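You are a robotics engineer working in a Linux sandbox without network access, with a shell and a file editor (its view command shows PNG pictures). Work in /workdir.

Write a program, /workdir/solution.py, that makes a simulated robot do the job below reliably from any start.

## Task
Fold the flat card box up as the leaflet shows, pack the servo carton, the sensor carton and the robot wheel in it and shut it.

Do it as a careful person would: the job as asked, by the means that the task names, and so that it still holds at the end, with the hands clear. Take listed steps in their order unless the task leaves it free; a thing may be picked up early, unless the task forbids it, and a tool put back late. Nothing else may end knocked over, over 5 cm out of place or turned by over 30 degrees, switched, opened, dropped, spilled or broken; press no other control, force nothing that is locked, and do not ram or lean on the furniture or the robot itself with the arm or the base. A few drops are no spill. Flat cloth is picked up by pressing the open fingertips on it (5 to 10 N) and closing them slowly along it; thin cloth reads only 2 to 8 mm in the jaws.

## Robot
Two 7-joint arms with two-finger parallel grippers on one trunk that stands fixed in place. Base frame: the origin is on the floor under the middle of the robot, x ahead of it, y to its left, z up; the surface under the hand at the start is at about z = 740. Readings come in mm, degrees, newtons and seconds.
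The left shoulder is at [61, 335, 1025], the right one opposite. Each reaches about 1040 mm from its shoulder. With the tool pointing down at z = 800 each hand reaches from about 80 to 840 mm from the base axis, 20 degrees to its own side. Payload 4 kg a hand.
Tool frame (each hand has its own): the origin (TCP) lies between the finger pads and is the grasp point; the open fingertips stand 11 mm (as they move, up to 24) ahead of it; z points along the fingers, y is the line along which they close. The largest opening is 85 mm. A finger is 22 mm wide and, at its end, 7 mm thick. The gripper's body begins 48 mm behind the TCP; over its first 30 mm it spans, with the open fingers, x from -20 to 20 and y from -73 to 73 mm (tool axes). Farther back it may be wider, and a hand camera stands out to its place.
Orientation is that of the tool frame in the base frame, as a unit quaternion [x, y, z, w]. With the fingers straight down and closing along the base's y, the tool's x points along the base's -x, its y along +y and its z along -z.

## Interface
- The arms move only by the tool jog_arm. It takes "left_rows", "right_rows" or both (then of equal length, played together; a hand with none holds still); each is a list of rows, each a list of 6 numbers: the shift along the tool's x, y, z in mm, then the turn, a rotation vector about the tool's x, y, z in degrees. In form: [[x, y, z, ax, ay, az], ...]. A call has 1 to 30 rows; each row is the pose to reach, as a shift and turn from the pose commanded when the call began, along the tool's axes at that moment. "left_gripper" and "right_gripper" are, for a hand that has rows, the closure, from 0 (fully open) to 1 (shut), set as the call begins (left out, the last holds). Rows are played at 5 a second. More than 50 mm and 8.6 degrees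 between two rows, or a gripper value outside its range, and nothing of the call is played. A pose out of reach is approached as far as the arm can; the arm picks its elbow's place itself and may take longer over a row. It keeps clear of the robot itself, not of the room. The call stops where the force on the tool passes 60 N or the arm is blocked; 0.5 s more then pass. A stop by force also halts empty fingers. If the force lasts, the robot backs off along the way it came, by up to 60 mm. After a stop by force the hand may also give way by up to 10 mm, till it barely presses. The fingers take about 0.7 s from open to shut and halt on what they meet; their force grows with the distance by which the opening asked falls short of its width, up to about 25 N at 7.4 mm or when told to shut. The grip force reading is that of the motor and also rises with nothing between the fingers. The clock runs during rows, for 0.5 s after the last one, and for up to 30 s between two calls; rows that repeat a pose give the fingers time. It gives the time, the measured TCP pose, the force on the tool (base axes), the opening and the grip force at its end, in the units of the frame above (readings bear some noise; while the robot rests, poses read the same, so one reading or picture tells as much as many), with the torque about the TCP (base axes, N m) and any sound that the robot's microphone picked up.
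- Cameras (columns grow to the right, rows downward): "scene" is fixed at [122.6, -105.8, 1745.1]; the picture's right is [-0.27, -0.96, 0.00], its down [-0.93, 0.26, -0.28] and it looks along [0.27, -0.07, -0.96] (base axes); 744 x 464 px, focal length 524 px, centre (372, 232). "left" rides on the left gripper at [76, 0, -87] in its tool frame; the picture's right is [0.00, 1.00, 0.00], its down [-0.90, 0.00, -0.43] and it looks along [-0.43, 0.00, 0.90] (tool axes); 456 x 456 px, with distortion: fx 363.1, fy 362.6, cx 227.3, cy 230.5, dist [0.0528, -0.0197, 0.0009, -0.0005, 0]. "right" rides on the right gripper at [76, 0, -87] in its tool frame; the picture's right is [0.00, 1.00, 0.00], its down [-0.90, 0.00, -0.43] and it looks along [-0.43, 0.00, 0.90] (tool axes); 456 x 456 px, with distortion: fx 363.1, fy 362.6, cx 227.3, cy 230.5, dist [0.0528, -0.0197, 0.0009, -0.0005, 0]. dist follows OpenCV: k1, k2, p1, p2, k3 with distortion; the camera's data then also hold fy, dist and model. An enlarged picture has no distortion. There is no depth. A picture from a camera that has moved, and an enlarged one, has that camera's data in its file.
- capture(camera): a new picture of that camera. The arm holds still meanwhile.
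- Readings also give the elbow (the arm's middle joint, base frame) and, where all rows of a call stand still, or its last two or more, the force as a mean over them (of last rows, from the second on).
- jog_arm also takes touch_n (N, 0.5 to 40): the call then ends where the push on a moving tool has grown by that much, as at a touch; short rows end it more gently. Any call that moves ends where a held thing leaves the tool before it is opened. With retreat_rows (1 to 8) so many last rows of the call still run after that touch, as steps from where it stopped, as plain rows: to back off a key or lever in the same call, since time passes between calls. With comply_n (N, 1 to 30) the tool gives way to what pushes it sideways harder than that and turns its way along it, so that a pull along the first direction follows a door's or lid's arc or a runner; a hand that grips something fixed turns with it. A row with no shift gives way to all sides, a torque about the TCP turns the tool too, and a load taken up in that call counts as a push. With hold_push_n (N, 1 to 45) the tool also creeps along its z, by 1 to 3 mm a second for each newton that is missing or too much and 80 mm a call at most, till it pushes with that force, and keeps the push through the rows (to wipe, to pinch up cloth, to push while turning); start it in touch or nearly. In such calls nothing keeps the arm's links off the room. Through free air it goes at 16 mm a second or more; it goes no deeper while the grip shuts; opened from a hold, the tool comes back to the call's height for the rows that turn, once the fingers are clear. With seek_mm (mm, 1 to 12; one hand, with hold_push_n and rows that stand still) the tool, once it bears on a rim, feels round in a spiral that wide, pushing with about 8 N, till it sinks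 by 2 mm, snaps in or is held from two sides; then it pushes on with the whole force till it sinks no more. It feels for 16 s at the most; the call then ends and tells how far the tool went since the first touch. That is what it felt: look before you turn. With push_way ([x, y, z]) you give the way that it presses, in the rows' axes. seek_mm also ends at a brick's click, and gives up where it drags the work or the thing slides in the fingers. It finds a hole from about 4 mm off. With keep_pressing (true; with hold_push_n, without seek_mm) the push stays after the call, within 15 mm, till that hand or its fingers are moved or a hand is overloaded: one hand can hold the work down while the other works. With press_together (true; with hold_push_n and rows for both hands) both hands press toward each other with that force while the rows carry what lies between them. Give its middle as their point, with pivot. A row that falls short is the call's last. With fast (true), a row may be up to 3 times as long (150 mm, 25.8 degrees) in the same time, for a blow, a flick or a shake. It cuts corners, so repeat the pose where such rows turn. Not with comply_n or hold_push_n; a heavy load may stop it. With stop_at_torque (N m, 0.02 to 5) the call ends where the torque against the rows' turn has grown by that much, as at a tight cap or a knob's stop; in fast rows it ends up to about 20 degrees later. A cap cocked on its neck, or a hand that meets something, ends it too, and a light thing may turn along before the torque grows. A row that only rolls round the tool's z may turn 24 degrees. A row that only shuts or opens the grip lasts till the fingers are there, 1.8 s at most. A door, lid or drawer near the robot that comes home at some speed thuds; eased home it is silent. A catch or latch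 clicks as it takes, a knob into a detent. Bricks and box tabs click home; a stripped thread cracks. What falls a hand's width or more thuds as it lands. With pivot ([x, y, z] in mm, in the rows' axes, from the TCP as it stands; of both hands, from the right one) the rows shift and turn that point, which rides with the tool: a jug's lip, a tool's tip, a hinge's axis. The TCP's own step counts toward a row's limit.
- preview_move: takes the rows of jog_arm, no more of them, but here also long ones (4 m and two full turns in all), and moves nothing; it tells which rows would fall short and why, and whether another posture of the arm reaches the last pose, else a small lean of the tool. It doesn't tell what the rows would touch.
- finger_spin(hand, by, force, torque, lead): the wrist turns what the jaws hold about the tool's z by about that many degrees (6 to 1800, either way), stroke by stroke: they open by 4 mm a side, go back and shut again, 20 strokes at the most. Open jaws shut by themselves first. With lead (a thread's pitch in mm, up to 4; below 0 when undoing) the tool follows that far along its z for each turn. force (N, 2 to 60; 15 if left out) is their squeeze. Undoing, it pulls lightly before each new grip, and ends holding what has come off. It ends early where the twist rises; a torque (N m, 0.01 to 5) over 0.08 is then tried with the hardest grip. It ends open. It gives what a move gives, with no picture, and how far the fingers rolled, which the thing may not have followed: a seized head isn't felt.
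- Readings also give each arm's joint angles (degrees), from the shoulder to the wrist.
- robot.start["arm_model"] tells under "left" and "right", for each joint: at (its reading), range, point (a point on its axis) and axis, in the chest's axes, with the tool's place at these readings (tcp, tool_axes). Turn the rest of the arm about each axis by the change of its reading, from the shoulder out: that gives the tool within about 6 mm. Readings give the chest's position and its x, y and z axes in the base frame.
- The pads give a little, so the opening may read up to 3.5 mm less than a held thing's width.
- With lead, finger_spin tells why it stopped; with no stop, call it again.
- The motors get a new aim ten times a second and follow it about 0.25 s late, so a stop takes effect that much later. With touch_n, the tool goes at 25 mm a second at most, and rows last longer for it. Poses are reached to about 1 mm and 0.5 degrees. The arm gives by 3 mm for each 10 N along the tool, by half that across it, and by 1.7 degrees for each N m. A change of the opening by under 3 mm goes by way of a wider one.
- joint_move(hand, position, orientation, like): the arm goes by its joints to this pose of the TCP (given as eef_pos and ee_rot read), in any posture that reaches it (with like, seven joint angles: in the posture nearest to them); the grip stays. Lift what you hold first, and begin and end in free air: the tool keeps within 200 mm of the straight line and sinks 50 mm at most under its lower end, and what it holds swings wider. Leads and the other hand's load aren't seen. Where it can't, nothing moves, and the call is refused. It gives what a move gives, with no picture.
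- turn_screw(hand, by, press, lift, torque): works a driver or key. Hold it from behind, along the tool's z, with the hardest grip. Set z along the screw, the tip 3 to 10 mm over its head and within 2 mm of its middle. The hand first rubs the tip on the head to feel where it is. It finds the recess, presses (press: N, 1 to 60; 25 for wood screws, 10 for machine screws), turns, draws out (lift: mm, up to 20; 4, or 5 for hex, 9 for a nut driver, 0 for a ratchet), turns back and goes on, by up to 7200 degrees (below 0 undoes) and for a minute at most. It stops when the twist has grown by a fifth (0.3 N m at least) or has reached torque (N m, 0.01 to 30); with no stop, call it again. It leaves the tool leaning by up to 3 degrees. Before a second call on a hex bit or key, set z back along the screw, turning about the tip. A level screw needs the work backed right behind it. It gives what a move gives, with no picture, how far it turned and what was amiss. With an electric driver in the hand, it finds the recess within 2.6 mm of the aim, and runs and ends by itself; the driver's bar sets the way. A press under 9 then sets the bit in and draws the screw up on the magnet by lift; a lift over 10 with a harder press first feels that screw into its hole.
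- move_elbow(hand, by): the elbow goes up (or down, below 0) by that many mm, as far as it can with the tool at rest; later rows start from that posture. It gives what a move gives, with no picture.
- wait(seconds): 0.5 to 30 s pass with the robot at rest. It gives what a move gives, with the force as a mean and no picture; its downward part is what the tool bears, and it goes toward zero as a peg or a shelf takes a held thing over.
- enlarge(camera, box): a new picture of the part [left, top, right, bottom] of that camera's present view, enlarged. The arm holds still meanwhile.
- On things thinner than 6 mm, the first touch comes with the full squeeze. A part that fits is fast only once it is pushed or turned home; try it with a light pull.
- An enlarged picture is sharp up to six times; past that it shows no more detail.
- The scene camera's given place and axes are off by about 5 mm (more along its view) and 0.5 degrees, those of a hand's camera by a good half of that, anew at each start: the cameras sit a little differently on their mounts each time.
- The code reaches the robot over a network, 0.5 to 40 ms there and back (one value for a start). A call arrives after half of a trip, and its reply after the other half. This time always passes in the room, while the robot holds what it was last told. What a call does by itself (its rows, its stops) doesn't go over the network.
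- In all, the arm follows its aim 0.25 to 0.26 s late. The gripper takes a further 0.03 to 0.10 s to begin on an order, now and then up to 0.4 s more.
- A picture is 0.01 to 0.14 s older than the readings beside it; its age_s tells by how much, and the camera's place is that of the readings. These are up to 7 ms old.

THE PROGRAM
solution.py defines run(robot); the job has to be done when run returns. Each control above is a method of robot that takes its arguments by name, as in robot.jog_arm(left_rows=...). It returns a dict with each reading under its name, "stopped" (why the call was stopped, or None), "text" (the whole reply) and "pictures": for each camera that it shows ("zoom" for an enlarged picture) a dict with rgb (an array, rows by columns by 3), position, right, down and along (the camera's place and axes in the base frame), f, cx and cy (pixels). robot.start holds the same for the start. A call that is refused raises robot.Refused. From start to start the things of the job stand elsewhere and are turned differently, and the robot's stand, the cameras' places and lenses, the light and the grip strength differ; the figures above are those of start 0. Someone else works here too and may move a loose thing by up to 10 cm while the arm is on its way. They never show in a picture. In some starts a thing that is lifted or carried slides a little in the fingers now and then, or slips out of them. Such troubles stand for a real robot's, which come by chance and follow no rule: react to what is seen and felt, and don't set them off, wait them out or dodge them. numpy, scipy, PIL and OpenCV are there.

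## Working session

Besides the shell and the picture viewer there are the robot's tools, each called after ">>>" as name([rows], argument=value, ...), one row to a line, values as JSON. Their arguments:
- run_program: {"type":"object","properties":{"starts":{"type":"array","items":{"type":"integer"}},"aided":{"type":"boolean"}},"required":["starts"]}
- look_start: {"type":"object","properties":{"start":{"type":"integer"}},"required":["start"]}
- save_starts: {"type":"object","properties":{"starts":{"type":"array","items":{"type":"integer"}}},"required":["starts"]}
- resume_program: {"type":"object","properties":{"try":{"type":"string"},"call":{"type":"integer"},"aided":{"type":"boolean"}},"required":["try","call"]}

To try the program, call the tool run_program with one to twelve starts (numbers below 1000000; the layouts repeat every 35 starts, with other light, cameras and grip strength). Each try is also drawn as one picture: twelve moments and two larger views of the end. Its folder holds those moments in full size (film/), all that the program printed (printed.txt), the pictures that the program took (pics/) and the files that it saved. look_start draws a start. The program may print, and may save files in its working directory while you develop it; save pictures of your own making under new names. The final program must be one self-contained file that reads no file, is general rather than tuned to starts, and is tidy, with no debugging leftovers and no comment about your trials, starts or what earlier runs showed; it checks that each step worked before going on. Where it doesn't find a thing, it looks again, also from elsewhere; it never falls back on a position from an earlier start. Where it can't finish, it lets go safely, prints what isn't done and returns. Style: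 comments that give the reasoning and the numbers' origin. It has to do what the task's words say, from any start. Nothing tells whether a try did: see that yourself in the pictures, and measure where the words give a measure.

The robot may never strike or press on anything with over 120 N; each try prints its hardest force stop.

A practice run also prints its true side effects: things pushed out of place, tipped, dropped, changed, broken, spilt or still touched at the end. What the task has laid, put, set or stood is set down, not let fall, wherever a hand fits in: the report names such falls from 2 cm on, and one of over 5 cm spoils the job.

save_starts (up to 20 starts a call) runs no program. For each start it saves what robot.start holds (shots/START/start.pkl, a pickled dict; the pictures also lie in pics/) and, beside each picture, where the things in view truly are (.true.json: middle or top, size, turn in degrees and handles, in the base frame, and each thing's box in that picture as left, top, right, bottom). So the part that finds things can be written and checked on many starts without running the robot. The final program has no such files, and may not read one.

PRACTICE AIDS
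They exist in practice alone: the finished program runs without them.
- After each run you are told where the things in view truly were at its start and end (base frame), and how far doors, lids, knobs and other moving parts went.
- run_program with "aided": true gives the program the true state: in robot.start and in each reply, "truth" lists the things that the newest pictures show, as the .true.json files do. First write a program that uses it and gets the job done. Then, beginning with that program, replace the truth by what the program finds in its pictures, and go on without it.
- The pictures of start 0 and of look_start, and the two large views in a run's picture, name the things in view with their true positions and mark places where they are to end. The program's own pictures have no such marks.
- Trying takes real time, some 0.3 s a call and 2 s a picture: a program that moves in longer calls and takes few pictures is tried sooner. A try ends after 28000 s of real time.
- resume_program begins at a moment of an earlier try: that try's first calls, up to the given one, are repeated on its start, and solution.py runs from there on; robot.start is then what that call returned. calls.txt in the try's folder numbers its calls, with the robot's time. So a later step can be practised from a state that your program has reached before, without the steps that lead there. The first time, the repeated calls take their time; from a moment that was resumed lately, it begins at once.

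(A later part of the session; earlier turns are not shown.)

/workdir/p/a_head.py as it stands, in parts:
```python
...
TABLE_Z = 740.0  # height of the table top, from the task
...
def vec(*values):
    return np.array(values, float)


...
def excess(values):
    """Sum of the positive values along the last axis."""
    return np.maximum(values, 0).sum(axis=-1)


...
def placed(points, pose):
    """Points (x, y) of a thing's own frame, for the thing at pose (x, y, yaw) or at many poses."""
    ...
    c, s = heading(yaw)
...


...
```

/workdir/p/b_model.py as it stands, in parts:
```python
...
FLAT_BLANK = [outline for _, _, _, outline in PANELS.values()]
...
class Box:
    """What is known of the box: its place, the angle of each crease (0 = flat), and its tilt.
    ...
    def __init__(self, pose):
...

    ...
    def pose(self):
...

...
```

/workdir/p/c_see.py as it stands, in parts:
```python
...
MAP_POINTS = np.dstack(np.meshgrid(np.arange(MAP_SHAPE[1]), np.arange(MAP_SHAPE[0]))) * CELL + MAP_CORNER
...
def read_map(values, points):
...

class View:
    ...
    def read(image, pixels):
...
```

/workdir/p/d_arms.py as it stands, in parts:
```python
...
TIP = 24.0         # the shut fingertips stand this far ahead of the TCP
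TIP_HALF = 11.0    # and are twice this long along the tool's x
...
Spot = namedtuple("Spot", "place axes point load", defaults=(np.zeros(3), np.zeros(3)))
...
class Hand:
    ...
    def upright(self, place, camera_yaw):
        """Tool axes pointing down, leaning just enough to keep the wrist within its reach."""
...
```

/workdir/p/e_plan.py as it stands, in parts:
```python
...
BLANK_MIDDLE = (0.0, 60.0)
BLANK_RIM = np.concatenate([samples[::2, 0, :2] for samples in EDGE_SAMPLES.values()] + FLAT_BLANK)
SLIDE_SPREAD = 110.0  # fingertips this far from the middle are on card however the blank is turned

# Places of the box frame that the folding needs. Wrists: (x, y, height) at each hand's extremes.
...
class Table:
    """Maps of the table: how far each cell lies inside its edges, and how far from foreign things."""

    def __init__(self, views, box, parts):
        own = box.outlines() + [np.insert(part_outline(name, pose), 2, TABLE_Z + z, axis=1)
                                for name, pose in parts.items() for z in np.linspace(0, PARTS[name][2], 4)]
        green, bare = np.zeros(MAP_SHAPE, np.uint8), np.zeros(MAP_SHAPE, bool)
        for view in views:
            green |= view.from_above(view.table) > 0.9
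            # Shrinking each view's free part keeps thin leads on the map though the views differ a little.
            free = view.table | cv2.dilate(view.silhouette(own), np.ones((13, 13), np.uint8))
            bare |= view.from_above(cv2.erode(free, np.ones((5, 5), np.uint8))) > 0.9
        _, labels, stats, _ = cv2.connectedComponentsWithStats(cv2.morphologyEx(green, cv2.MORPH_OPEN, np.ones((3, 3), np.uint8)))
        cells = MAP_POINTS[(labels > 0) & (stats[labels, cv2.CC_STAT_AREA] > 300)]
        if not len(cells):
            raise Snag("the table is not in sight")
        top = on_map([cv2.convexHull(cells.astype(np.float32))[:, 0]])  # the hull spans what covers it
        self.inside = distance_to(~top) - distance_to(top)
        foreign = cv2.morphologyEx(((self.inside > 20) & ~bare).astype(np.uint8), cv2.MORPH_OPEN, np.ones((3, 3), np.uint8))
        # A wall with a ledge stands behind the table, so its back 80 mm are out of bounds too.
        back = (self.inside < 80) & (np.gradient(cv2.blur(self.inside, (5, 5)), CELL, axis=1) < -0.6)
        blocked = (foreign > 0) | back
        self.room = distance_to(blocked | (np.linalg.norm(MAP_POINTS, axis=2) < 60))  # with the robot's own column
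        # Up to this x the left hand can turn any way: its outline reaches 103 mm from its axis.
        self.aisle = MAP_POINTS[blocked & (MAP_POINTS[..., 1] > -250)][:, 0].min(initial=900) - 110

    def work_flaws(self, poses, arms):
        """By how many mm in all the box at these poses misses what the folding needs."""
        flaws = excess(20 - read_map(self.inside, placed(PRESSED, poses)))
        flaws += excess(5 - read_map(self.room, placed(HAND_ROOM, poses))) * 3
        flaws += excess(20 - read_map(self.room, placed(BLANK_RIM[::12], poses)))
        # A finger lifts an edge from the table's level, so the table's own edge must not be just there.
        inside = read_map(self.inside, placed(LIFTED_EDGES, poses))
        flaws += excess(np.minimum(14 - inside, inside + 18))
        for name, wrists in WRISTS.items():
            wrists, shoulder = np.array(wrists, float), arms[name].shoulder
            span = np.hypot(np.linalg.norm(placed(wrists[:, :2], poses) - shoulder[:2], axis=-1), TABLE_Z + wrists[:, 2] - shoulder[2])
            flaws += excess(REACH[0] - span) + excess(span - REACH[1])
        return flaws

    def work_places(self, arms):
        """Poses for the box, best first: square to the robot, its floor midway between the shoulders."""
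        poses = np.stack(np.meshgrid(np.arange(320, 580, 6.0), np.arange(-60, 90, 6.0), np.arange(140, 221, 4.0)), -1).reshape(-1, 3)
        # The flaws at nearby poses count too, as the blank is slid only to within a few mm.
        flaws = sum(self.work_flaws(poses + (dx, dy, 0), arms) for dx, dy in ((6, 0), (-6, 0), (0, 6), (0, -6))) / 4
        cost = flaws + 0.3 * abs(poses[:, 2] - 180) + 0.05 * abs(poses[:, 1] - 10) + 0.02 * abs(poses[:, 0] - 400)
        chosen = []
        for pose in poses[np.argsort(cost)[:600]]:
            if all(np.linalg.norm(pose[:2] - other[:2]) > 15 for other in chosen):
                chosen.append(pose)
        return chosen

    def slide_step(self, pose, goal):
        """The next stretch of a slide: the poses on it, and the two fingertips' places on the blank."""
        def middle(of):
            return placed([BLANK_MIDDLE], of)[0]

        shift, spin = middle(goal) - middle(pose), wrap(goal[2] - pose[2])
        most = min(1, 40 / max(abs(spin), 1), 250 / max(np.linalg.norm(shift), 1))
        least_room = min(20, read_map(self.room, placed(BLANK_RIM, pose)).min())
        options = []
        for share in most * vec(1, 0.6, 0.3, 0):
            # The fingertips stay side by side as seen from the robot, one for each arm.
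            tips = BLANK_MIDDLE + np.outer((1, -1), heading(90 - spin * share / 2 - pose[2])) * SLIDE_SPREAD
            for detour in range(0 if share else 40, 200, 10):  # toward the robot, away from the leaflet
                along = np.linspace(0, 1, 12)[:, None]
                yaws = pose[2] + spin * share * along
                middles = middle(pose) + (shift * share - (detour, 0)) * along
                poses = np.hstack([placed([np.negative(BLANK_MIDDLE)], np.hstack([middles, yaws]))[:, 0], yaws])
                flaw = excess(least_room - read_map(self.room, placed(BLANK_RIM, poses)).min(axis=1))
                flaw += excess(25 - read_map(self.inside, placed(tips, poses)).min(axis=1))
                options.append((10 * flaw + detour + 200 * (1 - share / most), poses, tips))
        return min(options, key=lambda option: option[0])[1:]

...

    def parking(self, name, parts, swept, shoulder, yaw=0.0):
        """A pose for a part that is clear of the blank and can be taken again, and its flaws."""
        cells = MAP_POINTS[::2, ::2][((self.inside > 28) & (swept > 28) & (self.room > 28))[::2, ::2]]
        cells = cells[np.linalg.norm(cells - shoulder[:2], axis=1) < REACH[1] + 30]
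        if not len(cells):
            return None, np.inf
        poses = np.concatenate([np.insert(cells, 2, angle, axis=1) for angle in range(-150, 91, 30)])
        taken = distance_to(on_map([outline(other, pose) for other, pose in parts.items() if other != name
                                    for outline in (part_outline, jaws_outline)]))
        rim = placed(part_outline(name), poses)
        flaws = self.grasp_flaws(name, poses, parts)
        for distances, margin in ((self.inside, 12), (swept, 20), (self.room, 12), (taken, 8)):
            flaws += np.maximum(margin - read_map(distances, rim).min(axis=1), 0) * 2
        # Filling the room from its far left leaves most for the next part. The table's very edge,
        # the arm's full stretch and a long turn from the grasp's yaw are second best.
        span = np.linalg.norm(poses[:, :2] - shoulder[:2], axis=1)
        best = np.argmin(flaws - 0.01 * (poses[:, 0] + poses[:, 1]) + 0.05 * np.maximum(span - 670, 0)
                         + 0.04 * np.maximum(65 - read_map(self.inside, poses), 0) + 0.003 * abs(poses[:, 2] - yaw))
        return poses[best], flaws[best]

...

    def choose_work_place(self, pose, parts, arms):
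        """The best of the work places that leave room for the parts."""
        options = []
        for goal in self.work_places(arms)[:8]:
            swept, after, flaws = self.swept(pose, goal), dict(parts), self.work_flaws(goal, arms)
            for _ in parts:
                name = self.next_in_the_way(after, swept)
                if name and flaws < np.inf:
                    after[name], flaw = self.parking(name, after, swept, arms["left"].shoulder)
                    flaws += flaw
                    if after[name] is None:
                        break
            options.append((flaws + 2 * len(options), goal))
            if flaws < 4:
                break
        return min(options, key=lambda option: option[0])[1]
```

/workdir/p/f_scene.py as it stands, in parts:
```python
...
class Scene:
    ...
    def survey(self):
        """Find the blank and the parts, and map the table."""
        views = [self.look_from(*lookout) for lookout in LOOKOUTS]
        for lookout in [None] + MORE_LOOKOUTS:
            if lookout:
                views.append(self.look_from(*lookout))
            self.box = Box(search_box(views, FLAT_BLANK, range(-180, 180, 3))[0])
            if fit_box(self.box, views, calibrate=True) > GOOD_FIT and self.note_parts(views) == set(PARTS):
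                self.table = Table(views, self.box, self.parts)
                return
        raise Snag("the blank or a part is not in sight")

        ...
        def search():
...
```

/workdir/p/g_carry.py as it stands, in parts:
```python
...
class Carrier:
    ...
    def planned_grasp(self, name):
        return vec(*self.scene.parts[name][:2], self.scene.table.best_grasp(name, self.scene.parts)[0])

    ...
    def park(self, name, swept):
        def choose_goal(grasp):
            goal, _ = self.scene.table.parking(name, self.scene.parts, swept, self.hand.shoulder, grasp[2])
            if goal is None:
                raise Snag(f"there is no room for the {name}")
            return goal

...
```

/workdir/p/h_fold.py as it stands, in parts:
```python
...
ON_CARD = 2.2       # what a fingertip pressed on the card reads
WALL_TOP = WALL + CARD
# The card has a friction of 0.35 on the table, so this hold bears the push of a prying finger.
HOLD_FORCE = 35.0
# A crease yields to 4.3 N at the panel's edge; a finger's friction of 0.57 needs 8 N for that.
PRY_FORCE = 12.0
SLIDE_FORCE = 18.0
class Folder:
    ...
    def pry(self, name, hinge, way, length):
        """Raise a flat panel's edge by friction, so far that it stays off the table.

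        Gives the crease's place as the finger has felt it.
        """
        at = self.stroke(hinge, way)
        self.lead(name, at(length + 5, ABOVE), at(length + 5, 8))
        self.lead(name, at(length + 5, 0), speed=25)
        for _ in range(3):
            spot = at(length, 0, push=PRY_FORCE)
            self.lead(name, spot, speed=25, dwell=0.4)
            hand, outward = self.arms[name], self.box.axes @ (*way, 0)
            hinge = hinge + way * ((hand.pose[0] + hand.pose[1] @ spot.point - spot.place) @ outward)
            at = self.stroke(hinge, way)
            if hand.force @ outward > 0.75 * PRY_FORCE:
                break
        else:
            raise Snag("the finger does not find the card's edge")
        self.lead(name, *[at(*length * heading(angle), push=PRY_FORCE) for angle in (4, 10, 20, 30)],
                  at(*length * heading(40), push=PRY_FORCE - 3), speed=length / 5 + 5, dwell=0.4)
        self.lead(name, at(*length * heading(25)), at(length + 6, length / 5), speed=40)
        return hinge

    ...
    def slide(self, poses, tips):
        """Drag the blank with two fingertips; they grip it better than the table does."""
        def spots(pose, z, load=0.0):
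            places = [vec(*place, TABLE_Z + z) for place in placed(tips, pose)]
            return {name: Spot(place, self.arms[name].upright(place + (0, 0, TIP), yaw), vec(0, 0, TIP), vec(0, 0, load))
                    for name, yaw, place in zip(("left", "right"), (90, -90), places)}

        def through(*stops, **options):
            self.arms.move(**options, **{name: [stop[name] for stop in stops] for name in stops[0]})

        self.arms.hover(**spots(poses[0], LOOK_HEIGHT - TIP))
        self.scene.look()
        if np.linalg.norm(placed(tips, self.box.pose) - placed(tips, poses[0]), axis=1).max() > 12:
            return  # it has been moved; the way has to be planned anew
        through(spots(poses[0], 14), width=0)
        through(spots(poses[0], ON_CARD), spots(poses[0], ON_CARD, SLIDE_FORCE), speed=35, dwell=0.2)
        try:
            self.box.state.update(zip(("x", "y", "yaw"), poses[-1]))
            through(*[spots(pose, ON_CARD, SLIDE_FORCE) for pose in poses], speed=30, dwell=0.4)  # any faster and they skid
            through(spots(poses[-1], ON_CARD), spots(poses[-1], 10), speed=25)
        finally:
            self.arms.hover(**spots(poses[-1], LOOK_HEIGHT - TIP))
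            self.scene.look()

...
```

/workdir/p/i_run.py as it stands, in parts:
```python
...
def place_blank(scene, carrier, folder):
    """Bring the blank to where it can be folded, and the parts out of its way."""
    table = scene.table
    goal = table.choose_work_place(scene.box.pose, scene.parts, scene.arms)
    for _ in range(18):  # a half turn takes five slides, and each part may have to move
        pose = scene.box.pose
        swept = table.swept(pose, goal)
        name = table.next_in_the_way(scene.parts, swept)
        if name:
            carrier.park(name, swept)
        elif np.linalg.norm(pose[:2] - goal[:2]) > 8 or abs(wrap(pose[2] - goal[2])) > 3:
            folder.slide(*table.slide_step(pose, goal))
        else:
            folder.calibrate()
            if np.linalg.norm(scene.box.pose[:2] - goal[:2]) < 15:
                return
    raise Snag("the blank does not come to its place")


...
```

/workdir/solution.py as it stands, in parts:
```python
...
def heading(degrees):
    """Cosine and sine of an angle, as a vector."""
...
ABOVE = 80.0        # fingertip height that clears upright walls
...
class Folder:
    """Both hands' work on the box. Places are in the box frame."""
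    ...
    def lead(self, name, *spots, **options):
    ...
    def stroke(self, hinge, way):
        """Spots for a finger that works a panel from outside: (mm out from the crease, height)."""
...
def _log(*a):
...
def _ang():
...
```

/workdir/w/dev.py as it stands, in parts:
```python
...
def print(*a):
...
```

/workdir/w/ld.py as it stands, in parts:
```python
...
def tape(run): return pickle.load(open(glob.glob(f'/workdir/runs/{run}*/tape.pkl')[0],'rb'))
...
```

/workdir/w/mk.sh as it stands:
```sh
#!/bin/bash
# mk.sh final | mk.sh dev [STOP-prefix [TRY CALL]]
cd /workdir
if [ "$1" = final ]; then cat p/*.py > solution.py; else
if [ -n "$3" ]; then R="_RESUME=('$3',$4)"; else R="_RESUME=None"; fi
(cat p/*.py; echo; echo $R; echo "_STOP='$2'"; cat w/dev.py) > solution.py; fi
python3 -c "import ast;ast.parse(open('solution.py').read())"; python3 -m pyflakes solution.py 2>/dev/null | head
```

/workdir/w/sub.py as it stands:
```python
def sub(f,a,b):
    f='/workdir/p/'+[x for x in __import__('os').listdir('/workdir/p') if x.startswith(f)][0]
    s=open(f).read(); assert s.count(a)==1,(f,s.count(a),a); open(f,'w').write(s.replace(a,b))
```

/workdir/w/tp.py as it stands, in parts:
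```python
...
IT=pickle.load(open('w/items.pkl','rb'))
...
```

```bash
cd /workdir
cat > w/x1.py <<'E'
def _pry(self,name,hinge,way,length):
    at=self.stroke(hinge,way)
    def sp(out,z,lean,push,down=0):
        s=at(out,z,lean,push); return s._replace(load=s.load+(0,0,down))
    self.lead(name, at(length + 5, ABOVE), at(length + 5, 8))
    for P,down,lean,speed,ends in ((12,0,0,27,(2,4,7,10,15)),(12,4,0,27,(4,10,15)),(8,4,0,27,(4,10,15)),(12,4,0,10,(4,10,15)),(12,4,15,27,(4,10,15))):
        _log('---',P,down,lean,speed)
        for e in ends:
            self.lead(name, sp(length + 5, 0,lean,0,down), speed=25)
            self.lead(name, sp(length,0,lean,P,down), speed=25, dwell=0.4)
            self.lead(name, *[sp(*length*heading(a),lean,P) for a in (4,10,20,30) if a<e], sp(*length*heading(e),lean,P), speed=speed)
            _log('   ANG',e,{k:round(v,1) for k,v in _ang().items() if k in('front wall','wall top','inner wall')})
            self.lead(name, sp(length+8,length*np.sin(np.radians(e))*0.7+3,lean,0), speed=40)
    raise SystemExit
_op=Folder.pry
Folder.pry=lambda s,n,h,w,l:_pry(s,n,h,w,l) if l>100 else _op(s,n,h,w,l)
E
w/mk.sh dev "" 045_start33 200 && cat w/x1.py >> solution.py && sed -n 199,202p runs/045_start33/calls.txt | cut -c1-150
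```

```text
199 379.1 s jog_arm
200 381.2 s jog_arm
201 382.6 s jog_arm
202 383.7 s jog_arm
```

>>> resume_program(try="045_start33", call=200, aided=true)

```text
start 33: the program ran to its end; ended at 489 s after 77 calls; force stops 0; side effects: none; picture: runs/046_start33/film.png
truly, at the start (base frame, mm): flat card box middle [579.0, -106.0, 741.0], turned -122.0 degrees; servo carton middle [349.0, -13.0, 752.0], turned -33.0 degrees; flat card box inside top [580.0, -107.0, 743.0], turned -122.0 degrees; sensor carton middle [517.0, 64.0, 753.0], turned -95.0 degrees; robot wheel middle [620.0, 176.0, 750.0], turned -18.0 degrees; flat card box right front ear middle [425.0, -150.0, 741.0], turned to -0.0 degrees (shut 90.0, open 0.0); flat card box right side middle [517.0, -206.0, 741.0], turned to -0.0 degrees (shut 90.0, open 0.0); flat card box left front ear middle [549.0, 51.0, 741.0], turned to -0.0 degrees (shut 90.0, open 0.0); flat card box front wall middle [487.0, -49.0, 741.0], turned to -0.0 degrees (shut 90.0, open 0.0); flat card box wall top middle [461.0, -33.0, 741.0], turned to 0.0 degrees (shut 90.0, open 0.0); flat card box inner wall middle [436.0, -18.0, 741.0], turned to 0.0 degrees (shut 90.0, open 0.0); flat card box right back ear middle [608.0, -263.0, 741.0], turned to 0.0 degrees (shut 90.0, open 0.0); flat card box left side middle [641.0, -5.0, 741.0], turned to -0.0 degrees (shut 90.0, open 0.0); flat card box back wall middle [671.0, -163.0, 741.0], turned to -0.0 degrees (shut 90.0, open 0.0)
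truly, at the end (base frame, mm): flat card box middle [456.0, 8.0, 741.0], turned -165.0 degrees; servo carton middle [715.0, 325.0, 752.0], turned -150.0 degrees; flat card box inside top [456.0, 7.0, 743.0], turned -165.0 degrees; sensor carton middle [669.0, 279.0, 750.0], turned -90.0 degrees; robot wheel middle [620.0, 176.0, 750.0], turned -18.0 degrees; flat card box left front ear middle [496.0, 100.0, 769.0], turned to 89.5 degrees (shut 90.0, open 0.0); flat card box right front ear middle [376.0, 68.0, 767.0], turned to 89.1 degrees (shut 90.0, open 0.0); flat card box front wall middle [428.0, 113.0, 742.0], turned to 0.3 degrees (shut 90.0, open 0.0); flat card box lid middle [510.0, -196.0, 742.0], turned to -0.5 degrees (shut 90.0, open 0.0); flat card box wall top middle [420.0, 142.0, 742.0], turned to 0.4 degrees (shut 90.0, open 0.0); flat card box inner wall middle [413.0, 170.0, 742.0], turned to 0.4 degrees (shut 90.0, open 0.0); flat card box left side middle [545.0, 32.0, 768.0], turned to 88.6 degrees (shut 90.0, open 0.0); flat card box right side middle [368.0, -15.0, 768.0], turned to 91.2 degrees (shut 90.0, open 0.0); flat card box lid flap middle [536.0, -291.0, 742.0], turned to 0.0 degrees (shut 90.0, open 0.0); flat card box right lid wing middle [407.0, -227.0, 742.0], turned to 0.5 degrees (shut 90.0, open 0.0); flat card box left lid wing middle [615.0, -171.0, 742.0], turned to 0.5 degrees (shut 90.0, open 0.0)
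truly, parts that move: flat card box right front ear turns from 90 (shut) to 0 (open) degrees: -0 at the start, -70.6 to 162.1 on the way, 89.1 at the end; flat card box right side turns from 90 (shut) to 0 (open) degrees: -0 at the start, -0 to 158.6 on the way, 91.2 at the end; flat card box left front ear turns from 90 (shut) to 0 (open) degrees: -0 at the start, -60.3 to 162.7 on the way, 89.5 at the end; flat card box front wall turns from 90 (shut) to 0 (open) degrees: -0 at the start, -0.1 to 10.4 on the way, 0.3 at the end; flat card box wall top turns from 90 (shut) to 0 (open) degrees: 0 at the start, -0.1 to 8.7 on the way, 0.4 at the end; flat card box inner wall turns from 90 (shut) to 0 (open) degrees: 0 at the start, -0.1 to 8 on the way, 0.4 at the end; flat card box right back ear turns from 90 (shut) to 0 (open) degrees: 0 at the start, -70.6 to 162.9 on the way, 89.7 at the end; flat card box left side turns from 90 (shut) to 0 (open) degrees: -0 at the start, -0 to 155.5 on the way, 88.6 at the end
```

```bash
cd /workdir && cat runs/046_start33/log.txt | sed -e 's/_pry<roll_front//' -e 's/ w0//' | awk '/^---/{print;next} /ANG/{print "   push",p2; print "   end ",p1,$0;next} {p2=p1;p1=$0}' | sed -e "s/'front wall'/fw/; s/'wall top'/wt/; s/'inner wall'/iw/; s/#[0-9]* t[0-9]*//" | cut -c1-150
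```

```text
--- 12 0 0 27
   push   L[  -1.3 -202.9    0.4] F[ -1.2 -12.3   1.2] wt 0
   end    L[  -1.4 -202.7    3.2] F[  0.2 -11.2   0.3] fw 1    ANG 2 {fw: 1.0, wt: 0.4, iw: 0.3}
   push   L[  -0.8 -202.5   -0.3] F[ -1.1 -12.3   0.1] fw 0
   end    L[  -0.7 -201.9    6.9] F[ -2.1 -10.1   0.4] fw 3 wt 2 iw 1    ANG 4 {fw: 3.0, wt: 1.8, iw: 1.4}
   push   L[  -1.3 -202.1    0.4] F[ -1.1 -10.9   0.1]
   end    L[  -1.  -200.7   13.8] F[ -1.1 -11.1   0.7] fw 4 wt 5 iw 5    ANG 7 {fw: 3.7, wt: 5.2, iw: 4.8}
   push   L[  -0.6 -201.9    0.2] F[ -1.2 -11.1   0.2]
   end    L[  -0.6 -199.6   19.3] F[-0.6 -9.3  1.1] fw 5 wt 6 iw 6    ANG 10 {fw: 5.2, wt: 6.0, iw: 5.5}
   push   L[  -1.6 -201.8    0. ] F[-1.1 -9.5  0.2] iw 0
   end    L[  -1.3 -196.8   29.7] F[-1.4 -7.8  1.7] fw 8 wt 9 iw 8    ANG 15 {fw: 7.8, wt: 8.7, iw: 8.0}
--- 12 4 0 27
   push   L[  -0.6 -201.6   -1.5] F[-1.  -9.7  1. ]
   end    L[  -0.6 -201.2    7.5] F[ 0.6 -8.7 -0.5] fw 3 wt 2 iw 1    ANG 4 {fw: 3.0, wt: 1.7, iw: 1.3}
   push   L[  -0.5 -201.6   -1.6] F[-0.6 -9.4  0.1]
   end    L[  -0.3 -198.7   20. ] F[-1.  -7.7  0.8] fw 6 wt 6 iw 6 box[1.4 2.3 0.8]    ANG 10 {fw: 6.4, wt: 6.1, iw: 5.5}
   push   L[  -1.1 -201.6   -1.3] F[-1.2 -9.4  0.1] wt 0 box[1.4 2.3 0.8]
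   end    L[  -1.  -196.2   29.1] F[-1.1 -7.3  1.4] fw 9 wt 8 iw 7 box[1.4 2.3 0.8]    ANG 15 {fw: 9.1, wt: 8.1, iw: 7.4}
--- 8 4 0 27
   push   L[  -0.6 -201.5   -1.3] F[-0.9 -4.8 -0.1] box[1.4 2.3 0.8]
   end    L[  -0.9 -201.1    7.1] F[ 0.4 -4.6  0.1] fw 3 wt 1 iw 1 box[1.4 2.3 0.8]    ANG 4 {fw: 3.3, wt: 1.4, iw: 1.0}
   push   L[  -0.5 -201.7   -0.9] F[-0.7 -5.4  0.1] box[1.4 2.3 0.8]
   end    L[  -0.8 -199.2   19.5] F[-0.5 -3.7 -0.4] fw 8 wt 5 iw 4 box[1.4 2.3 0.8]    ANG 10 {fw: 7.9, wt: 4.6, iw: 3.9}
   push   L[   0.2 -201.6   -1.5] F[ 0.6 -4.2  0. ] box[1.4 2.3 0.8]
   end    L[   0.  -196.9   28.5] F[ 1.  -3.9  0.5] fw 10 wt 6 iw 6 box[1.4 2.3 0.8]    ANG 15 {fw: 10.4, wt: 6.4, iw: 5.6}
--- 12 4 0 10
   push   L[  -0.6 -201.6   -2.2] F[-0.8 -9.2  0.2] box[1.4 2.3 0.8]
   end    L[  -0.6 -201.2    7.9] F[ 1. -9. -1.] fw 3 wt 2 iw 2 box[1.4 2.3 0.8]    ANG 4 {fw: 3.4, wt: 2.0, iw: 1.6}
   push   L[   0.  -201.4   -0.9] F[ 0.7 -7.4 -0. ] box[1.4 2.3 0.8]
   end    L[  -0.3 -198.8   19.3] F[ 1.2 -6.7 -0.3] fw 7 wt 6 iw 5 box[1.4 2.3 0.8]    ANG 10 {fw: 6.9, wt: 5.7, iw: 5.1}
   push   L[  -0.9 -201.4   -1.2] F[-0.6 -7.   0.1] wt 0 box[1.4 2.3 0.8]
   end    L[  -1.1 -196.4   29.3] F[-1.1 -7.2  0.6] fw 9 wt 8 iw 7 box[1.4 2.3 0.8]    ANG 15 {fw: 9.0, wt: 7.9, iw: 7.1}
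--- 12 4 15 27
   push   L[  -0.  -200.1   -4.8] F[-0.8 -7.   0.1] box[1.4 2.3 0.8]
   end    L[  -0.3 -199.7    4.8] F[ 1.2 -6.4  0.1] fw 4 wt 2 iw 2 box[1.4 2.3 0.8]    ANG 4 {fw: 3.7, wt: 1.9, iw: 1.5}
   push   L[  -1.4 -199.8   -3.7] F[-0.4 -6.9 -0.2] box[1.4 2.3 0.8]
   end    L[  -1.  -197.6   17. ] F[-0.9 -4.9  0.3] fw 8 wt 5 iw 4 box[1.4 2.3 0.8]    ANG 10 {fw: 7.7, wt: 4.9, iw: 4.3}
   push   L[  -1.  -200.3   -4.2] F[-0.5 -7.5  0.1] wt 0 box[1.4 2.3 0.8]
   end    L[  -1.2 -195.3   26.5] F[-0.1 -5.3 -0.4] fw 10 wt 8 iw 7 box[1.4 2.3 0.8]    ANG 15 {fw: 9.7, wt: 7.5, iw: 6.7}
```

```bash
cd /workdir && python3 - <<'E'
exec(open('/workdir/w/ld.py').read())
st,log=tape('046_start33')
def ang(r):
    T={t['name'][14:]:t.get('now') for t in r.get('truth',[])}
    return [T.get(k) for k in ('front wall','wall top','inner wall')]
print(ang(log[199][2]))
for i in range(201,len(log)-1,4):
    a=ang(log[i+3][2]) if i+3<len(log) else None
    if a: print(i+1,'lifted',ang(log[i+2][2]),'rest',a,'edge %.1f'%np.radians(110*a[0]+57*a[1]+50*a[2]))
for run in ('045_start2','045_start5'):
    print(run)
    for l in open(f'runs/{run}/log.txt'):
        if 'pry<roll' in l and ('-20' in l and 'F[' in l) : print(l[:120].rstrip()) if abs(float(re.search(r'F\[\s*\S+\s+(\S+)',l).group(1)))>5 else None
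        elif 'pry<roll' in l: print(l[:120].rstrip())
E
```

```text
[0.1, 0.7, -0.0]
202 lifted [1.0, 0.4, 0.3] rest [0.8, 0.6, 0.5] edge 2.6
206 lifted [3.0, 1.8, 1.4] rest [0.5, 1.2, 1.3] edge 3.3
210 lifted [3.7, 5.2, 4.8] rest [0.2, 0.8, 0.9] edge 2.0
214 lifted [5.2, 6.0, 5.5] rest [-0.1, 0.5, 0.6] edge 0.8
218 lifted [7.8, 8.7, 8.0] rest [0.0, -0.1, 0.2] edge 0.1
222 lifted [3.0, 1.7, 1.3] rest [0.4, 1.2, 1.3] edge 3.1
226 lifted [6.4, 6.1, 5.5] rest [0.2, 0.6, 0.7] edge 1.6
230 lifted [9.1, 8.1, 7.4] rest [0.2, 0.3, 0.3] edge 0.9
234 lifted [3.3, 1.4, 1.0] rest [0.4, 1.3, 1.0] edge 2.9
238 lifted [7.9, 4.6, 3.9] rest [0.1, 0.6, 0.8] edge 1.5
242 lifted [10.4, 6.4, 5.6] rest [0.2, 0.1, 0.3] edge 0.7
246 lifted [3.4, 2.0, 1.6] rest [0.3, 1.2, 1.3] edge 2.9
250 lifted [6.9, 5.7, 5.1] rest [-0.1, 0.6, 0.8] edge 1.1
254 lifted [9.0, 7.9, 7.1] rest [0.2, 0.3, 0.3] edge 0.9
258 lifted [3.7, 1.9, 1.5] rest [0.4, 1.2, 1.3] edge 3.1
262 lifted [7.7, 4.9, 4.3] rest [0.1, 0.6, 0.7] edge 1.4
266 lifted [9.7, 7.5, 6.7] rest [0.3, 0.4, 0.4] edge 1.3
270 lifted [0.3, 0.4, 0.4] rest [0.3, 0.4, 0.4] edge 1.3
274 lifted [0.3, 0.4, 0.4] rest [0.3, 0.4, 0.4] edge 1.3
045_start2
#173 t348 pry<roll_front L[  -0.7 -204.4    0.5] F[ -0.7 -12.7  -0. ] w0
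#174 t352 pry<roll_front L[  -0.2 -174.2   70.8] F[ 0.1  0.1 -0.1] w0 wt -1 iw -1
#175 t355 pry<roll_front L[  -0.1 -210.5   21.1] F[-0.1 -0.3 -0.3] w0
#196 t392 pry<roll_front L[   0.2 -203.3    0.4] F[ -1.  -12.8   0. ] w0 wt 0
#197 t396 pry<roll_front L[  -0.6 -173.3   71.8] F[0.2 0.2 0.3] w0 fw 1 wt -1 iw -2
#219 t434 pry<roll_front L[  -0.1 -203.8    0.8] F[  1.1 -11.    1.9] w0
#220 t439 pry<roll_front L[  -1.  -173.1   72.4] F[ 0.2 -0.1 -0.1] w0 fw 0 iw 0
#242 t478 pry<roll_front L[  -0.1 -203.6   -0.2] F[ -0.9 -15.   -0.1] w0 wt 0
#243 t482 pry<roll_front L[   0.2 -173.9   70.7] F[-0.2 -3.3  0.4] w0 fw 26 wt 19 iw 11
045_start5
#444 t676 pry<roll_front L[  -0.2 -210.     0. ] F[ 0.4 -0.3  2. ] w0
#445 t677 pry<roll_front L[  -0.4 -203.1   -0.3] F[  1.  -10.5   2. ] w0
#446 t682 pry<roll_front L[  -0.3 -174.4   71.4] F[-0.1 -2.9  0.5] w0 fw 30 wt 12 iw 11
```

```bash
cd /workdir
python3 - <<'E'
import sys; sys.path.insert(0,'w')
from sub import sub
sub('h','''        self.lead(name, *[at(*length * heading(angle), push=PRY_FORCE) for angle in (4, 10, 20, 30)],
''','''        # As yet only the tip's corner bears on the edge, and it would slip over a steep panel. After
        # a small lift the creases' friction keeps the edge 1 to 3 mm up, against the finger's face.
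        self.lead(name, at(length, 6, push=PRY_FORCE), at(length + 4, 6), speed=20)
        self.lead(name, at(length + 4, 0), speed=25)
        self.lead(name, at(length, 0, push=PRY_FORCE), speed=25)
        self.lead(name, *[at(*length * heading(angle), push=PRY_FORCE) for angle in (4, 10, 20, 30)],
''')
sub('e','''SLIDE_SPREAD = 110.0  # fingertips this far from the middle are on card however the blank is turned
''','''PANEL_MIDDLES = np.array([(outline.min(axis=0) + outline.max(axis=0)) / 2 for outline in FLAT_BLANK
                          if np.ptp(outline, axis=0).min() > 2 * TIP_HALF])
''')
sub('e','''    def __init__(self, views, box, parts):
''','''    def __init__(self, views, box, parts, shoulders):
        self.shoulders = shoulders
''')
sub('e','def work_flaws(self, poses, arms):','def work_flaws(self, poses):')
sub('e','np.array(wrists, float), arms[name].shoulder','np.array(wrists, float), self.shoulders[name]')
sub('e','def work_places(self, arms):','def work_places(self):')
sub('e','poses + (dx, dy, 0), arms)','poses + (dx, dy, 0))')
sub('e','''    def slide_step(self, pose, goal):
''','''    def slide_tips(self, poses):
        """Where the left and the right fingertip best press on the blank to slide it, and their flaws."""
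        paths = placed(PANEL_MIDDLES, poses)
        flaws = excess(np.stack([25 - read_map(self.inside, paths).min(axis=0),
                                 100 - read_map(self.room, paths).min(axis=0)], axis=1))
        left, right = (flaws + np.maximum(np.linalg.norm(paths - shoulder[:2], axis=2).max(axis=0) - 690, 0)
                       for shoulder in self.shoulders.values())
        # The hands stay side by side. The table's friction acts at a pressed panel's corners, so
        # fingertips that are close together lack the leverage to turn the blank.
        abreast = (paths[:, :, None, 1] - paths[:, None, :, 1]).min(axis=0)
        apart = np.linalg.norm(PANEL_MIDDLES[:, None] - PANEL_MIDDLES, axis=2)
        flaws = left[:, None] + right + np.maximum(170 - abreast, 0) + 0.05 * np.maximum(380 - apart, 0)
        pair = np.unravel_index(np.argmin(flaws - 0.001 * abreast), flaws.shape)
        return PANEL_MIDDLES[list(pair)], flaws[pair]

    def slide_step(self, pose, goal):
''')
sub('e','''            # The fingertips stay side by side as seen from the robot, one for each arm.
            tips = BLANK_MIDDLE + np.outer((1, -1), heading(90 - spin * share / 2 - pose[2])) * SLIDE_SPREAD
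''','')
sub('e','''                flaw = excess(least_room - read_map(self.room, placed(BLANK_RIM, poses)).min(axis=1))
                flaw += excess(25 - read_map(self.inside, placed(tips, poses)).min(axis=1))
''','''                tips, flaw = self.slide_tips(poses)
                flaw += excess(least_room - read_map(self.room, placed(BLANK_RIM, poses)).min(axis=1))
''')
sub('e','def parking(self, name, parts, swept, shoulder, yaw=0.0):','def parking(self, name, parts, swept, yaw=0.0):')
sub('e','''        cells = MAP_POINTS[::2, ::2][((self.inside > 28)''','''        shoulder = self.shoulders["left"]
        cells = MAP_POINTS[::2, ::2][((self.inside > 28)''')
sub('e','def choose_work_place(self, pose, parts, arms):','def choose_work_place(self, pose, parts):')
sub('e','self.work_places(arms)[:8]','self.work_places()[:8]')
sub('e','self.work_flaws(goal, arms)','self.work_flaws(goal)')
sub('e','after, swept, arms["left"].shoulder)','after, swept)')
sub('f','''self.table = Table(views, self.box, self.parts)''','''shoulders = {name: hand.shoulder for name, hand in self.arms.hands.items()}
                self.table = Table(views, self.box, self.parts, shoulders)''')
sub('g','swept, self.hand.shoulder, grasp[2])','swept, grasp[2])')
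sub('i','scene.parts, scene.arms)','scene.parts)')
sub('h','''        def spots(pose, z, load=0.0):
            places = [vec(*place, TABLE_Z + z) for place in placed(tips, pose)]
            return {name: Spot(place, self.arms[name].upright(place + (0, 0, TIP), yaw), vec(0, 0, TIP), vec(0, 0, load))
                    for name, yaw, place in zip(("left", "right"), (90, -90), places)}
''','''        def spots(pose, z, press=0.0, before=None):
            """Both fingertips at a pose of the blank; friction holds them back toward the pose before."""
            places = np.insert(placed(tips, pose), 2, TABLE_Z + z, axis=1)
            back = placed(tips, pose if before is None else before) - places[:, :2]
            drag = TABLE_FRICTION * back / np.maximum(np.linalg.norm(back, axis=1, keepdims=True), 0.5)
            return {name: Spot(place, self.arms[name].upright(place + (0, 0, TIP), yaw), vec(0, 0, TIP), press * vec(*pull, 1))
                    for name, yaw, place, pull in zip(("left", "right"), (90, -90), places, drag)}
''')
sub('h','''            through(*[spots(pose, ON_CARD, SLIDE_FORCE) for pose in poses], speed=30, dwell=0.4)  # any faster and they skid
            through(spots(poses[-1], ON_CARD), spots(poses[-1], 10), speed=25)
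''','''            through(*[spots(pose, ON_CARD, SLIDE_FORCE, before) for before, pose in zip(poses, poses[1:])],
                    speed=35, dwell=0.4)  # much faster and they skid
            through(spots(poses[-1], ON_CARD), spots(poses[-1], 10), speed=25)
''')
sub('h','''# The card has a friction of 0.35 on the table, so this hold bears the push of a prying finger.
HOLD_FORCE = 35.0
''','''TABLE_FRICTION = 0.35  # of the card, measured by dragging it
HOLD_FORCE = 35.0   # with that friction it bears the push of a prying finger
''')
E
cat w/tp.py
```

```text
import sys,pickle,time,glob
exec(''.join(open(f).read() for f in sorted(glob.glob('p/[a-e]_*.py'))))
np.set_printoptions(precision=1,suppress=True,linewidth=200)
sys.path.insert(0,'w'); from lay import things
IT=pickle.load(open('w/items.pkl','rb'))
def draw(T,pose,goal,parts,after,swept,tag):
    im=np.zeros(MAP_SHAPE+(3,),np.uint8); im[T.inside>0]=(60,110,60); im[swept==0]=(70,130,160); im[T.room==0]=(220,220,220)
    im=cv2.resize(im,None,fx=2,fy=2,interpolation=0)
    px=lambda P:np.round((P-MAP_CORNER)/2).astype(np.int32)
    for o in FLAT_BLANK: cv2.polylines(im,[px(placed(o,pose))],1,(0,60,120)); cv2.polylines(im,[px(placed(o,goal))],1,(0,220,255))
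    for k,c in zip(PARTS,((255,80,0),(0,0,255),(0,255,255))):
        if k in parts:
            cv2.polylines(im,[px(part_outline(k,parts[k]))],1,c); cv2.fillPoly(im,[px(part_outline(k,after[k]))],c)
            g=vec(*after[k][:2],T.best_grasp(k,after)[0]); cv2.polylines(im,[cv2.convexHull(px(placed(HAND_OUTLINE,g)))],1,c)
    im=np.ascontiguousarray(im[130:680,110:560].transpose(1,0,2)[::-1,::-1]); cv2.putText(im,tag,(5,20),0,0.6,(0,0,255),2); return im
def plan(T,pose,parts,arms,tag):
    t0=time.time(); goal=T.choose_work_place(pose,parts,arms); sw=T.swept(pose,goal); after=dict(parts); o=[]
    for _ in parts:
        k=T.next_in_the_way(after,sw)
        if k: g=T.best_grasp(k,after)[1]; after[k],f=T.parking(k,after,sw,arms['left'].shoulder); o.append('%s g%.0f p%.0f'%(k[:5],g,f))
    steps=0; p=pose
    while steps<15 and (np.linalg.norm(p[:2]-goal[:2])>1 or abs(wrap(p[2]-goal[2]))>1): p=T.slide_step(p,goal)[0][-1]; steps+=1
    print(tag,goal,'flaw %.0f'%T.work_flaws(goal,arms),'aisle',T.aisle,'steps',steps,o,'%.1fs'%(time.time()-t0))
    return draw(T,pose,goal,parts,after,sw,str(tag))
if __name__=='__main__':
  ims=[]
  for n in map(int,sys.argv[1:]):
    s=pickle.load(open(f'shots/{n}/start.pkl','rb')); arms={h:Hand(h,s) for h in('left','right')}
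    V=[View(p,c,np.zeros(6)) for c,p in s['pictures'].items()]
    f=glob.glob(f'runs/043_start{n}/z.pkl')
    if f: V=[View(p,c,np.zeros(6)) for tag,c,p,_,_ in pickle.load(open(f[0],'rb'))[1] if c!='scene' and tag=='survey']+V[1:]
    bx=things(n)['flat card box']; pose=vec(*bx['centre'][:2],bx['yaw'])
    T=Table(V,Box(pose),IT[n]); ims.append(plan(T,pose,IT[n],arms,n))
  while len(ims)%4: ims.append(ims[0]*0)
  cv2.imwrite('w/m.png',cv2.resize(np.vstack([np.hstack(ims[i:i+4]) for i in range(0,len(ims),4)]),None,fx=.8,fy=.8,interpolation=cv2.INTER_AREA))
```

```bash
cd /workdir && python3 - <<'E'
s=open('w/tp.py').read()
s=s.replace("T.choose_work_place(pose,parts,arms)","T.choose_work_place(pose,parts)").replace("after,sw,arms['left'].shoulder)","after,sw)").replace("T.work_flaws(goal,arms)","T.work_flaws(goal)")
s=s.replace("Table(V,Box(pose),IT[n])","Table(V,Box(pose),IT[n],{h:a.shoulder for h,a in arms.items()})")
s=s.replace("p=T.slide_step(p,goal)[0][-1]; steps+=1","P,tips=T.slide_step(p,goal); p=P[-1]; steps+=1; o.append('%s f%.0f'%(tips.ravel().astype(int).tolist(),T.slide_tips(P)[1]))")
open('w/tp.py','w').write(s)
E
python3 w/tp.py 5 23 33 17 19 0 4 31 | cut -c1-330
```

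```text
5 [410.  12. 180.] flaw 0 aisle 530.0 steps 5 ['servo g0 p0', 'senso g0 p0', 'robot g0 p0', '[-109, 211, 118, -107] f0', '[-109, 211, 118, 0] f3', '[-118, 0, 109, 211] f3', '[-118, -107, 0, 310] f0', '[0, -168, 0, 310] f0'] 0.7s
23 [398.   6. 180.] flaw 0 aisle 542.0 steps 5 ['servo g0 p0', 'robot g0 p0', '[0, 310, 0, -108] f0', '[118, 107, -118, 0] f6', '[118, 0, -118, -107] f6', '[118, -107, -118, 107] f3', '[0, -168, -109, 211] f0'] 0.7s
33 [464.  18. 192.] flaw 0 aisle 550.0 steps 2 ['servo g0 p0', 'senso g0 p0', '[-118, -107, 118, 107] f3', '[-118, -107, 0, 310] f0'] 0.5s
17 [380.  12. 180.] flaw 0 aisle 502.0 steps 1 ['servo g0 p0', '[0, -168, 0, 310] f0'] 0.4s
19 [452.  30. 180.] flaw 0 aisle 662.0 steps 1 ['servo g0 p0', 'robot g0 p0', '[0, -108, 0, 211] f3'] 0.4s
0 [398.  24. 180.] flaw 0 aisle 526.0 steps 2 ['servo g0 p0', 'senso g0 p0', 'robot g0 p0', '[0, -168, -109, 211] f0', '[118, -107, 0, 310] f0'] 0.5s
4 [404.  12. 180.] flaw 0 aisle 514.0 steps 1 ['servo g0 p0', 'senso g0 p0', 'robot g0 p0', '[0, -168, 0, 310] f0'] 0.5s
31 [374.  12. 180.] flaw 0 aisle 226.0 steps 15 ['servo g0 p0', 'robot g0 p0', 'senso g8 p0', '[0, -108, 0, 211] f3', '[0, -108, 0, 310] f0', '[0, -108, 0, 310] f0', '[0, -108, 0, 310] f0', '[0, -108, 0, 310] f0', '[0, -108, 0, 310] f0', '[0, -108, 0, 310] f0', '[0, -108, 0, 310] f0', '[0, -108, 0, 310] f0', '[0, -108, 0, 310] f
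```

```bash
cd /workdir && python3 - <<'E'
import sys; sys.path.insert(0,'w')
from sub import sub
sub('e','placed(BLANK_RIM, pose)).min())','placed(BLANK_RIM, [pose, goal])).min())')
E
python3 w/tp.py 31 3 6 21 | cut -c1-250; w/mk.sh dev; nproc
```

```text
31 [374.  12. 180.] flaw 0 aisle 226.0 steps 1 ['servo g0 p0', 'robot g0 p0', 'senso g8 p0', '[118, -107, 0, 211] f2'] 0.5s
3 [404.  12. 180.] flaw 0 aisle 522.0 steps 1 ['robot g0 p0', '[0, -168, 0, 310] f0'] 0.4s
6 [356.  18. 180.] flaw 0 aisle 470.0 steps 2 ['[0, -168, 0, 211] f0', '[0, -168, -109, 211] f0'] 0.4s
21 [398.  12. 180.] flaw 0 aisle 506.0 steps 1 ['robot g0 p0', 'senso g55 p0', '[0, -168, 0, 310] f0'] 0.4s
2
```

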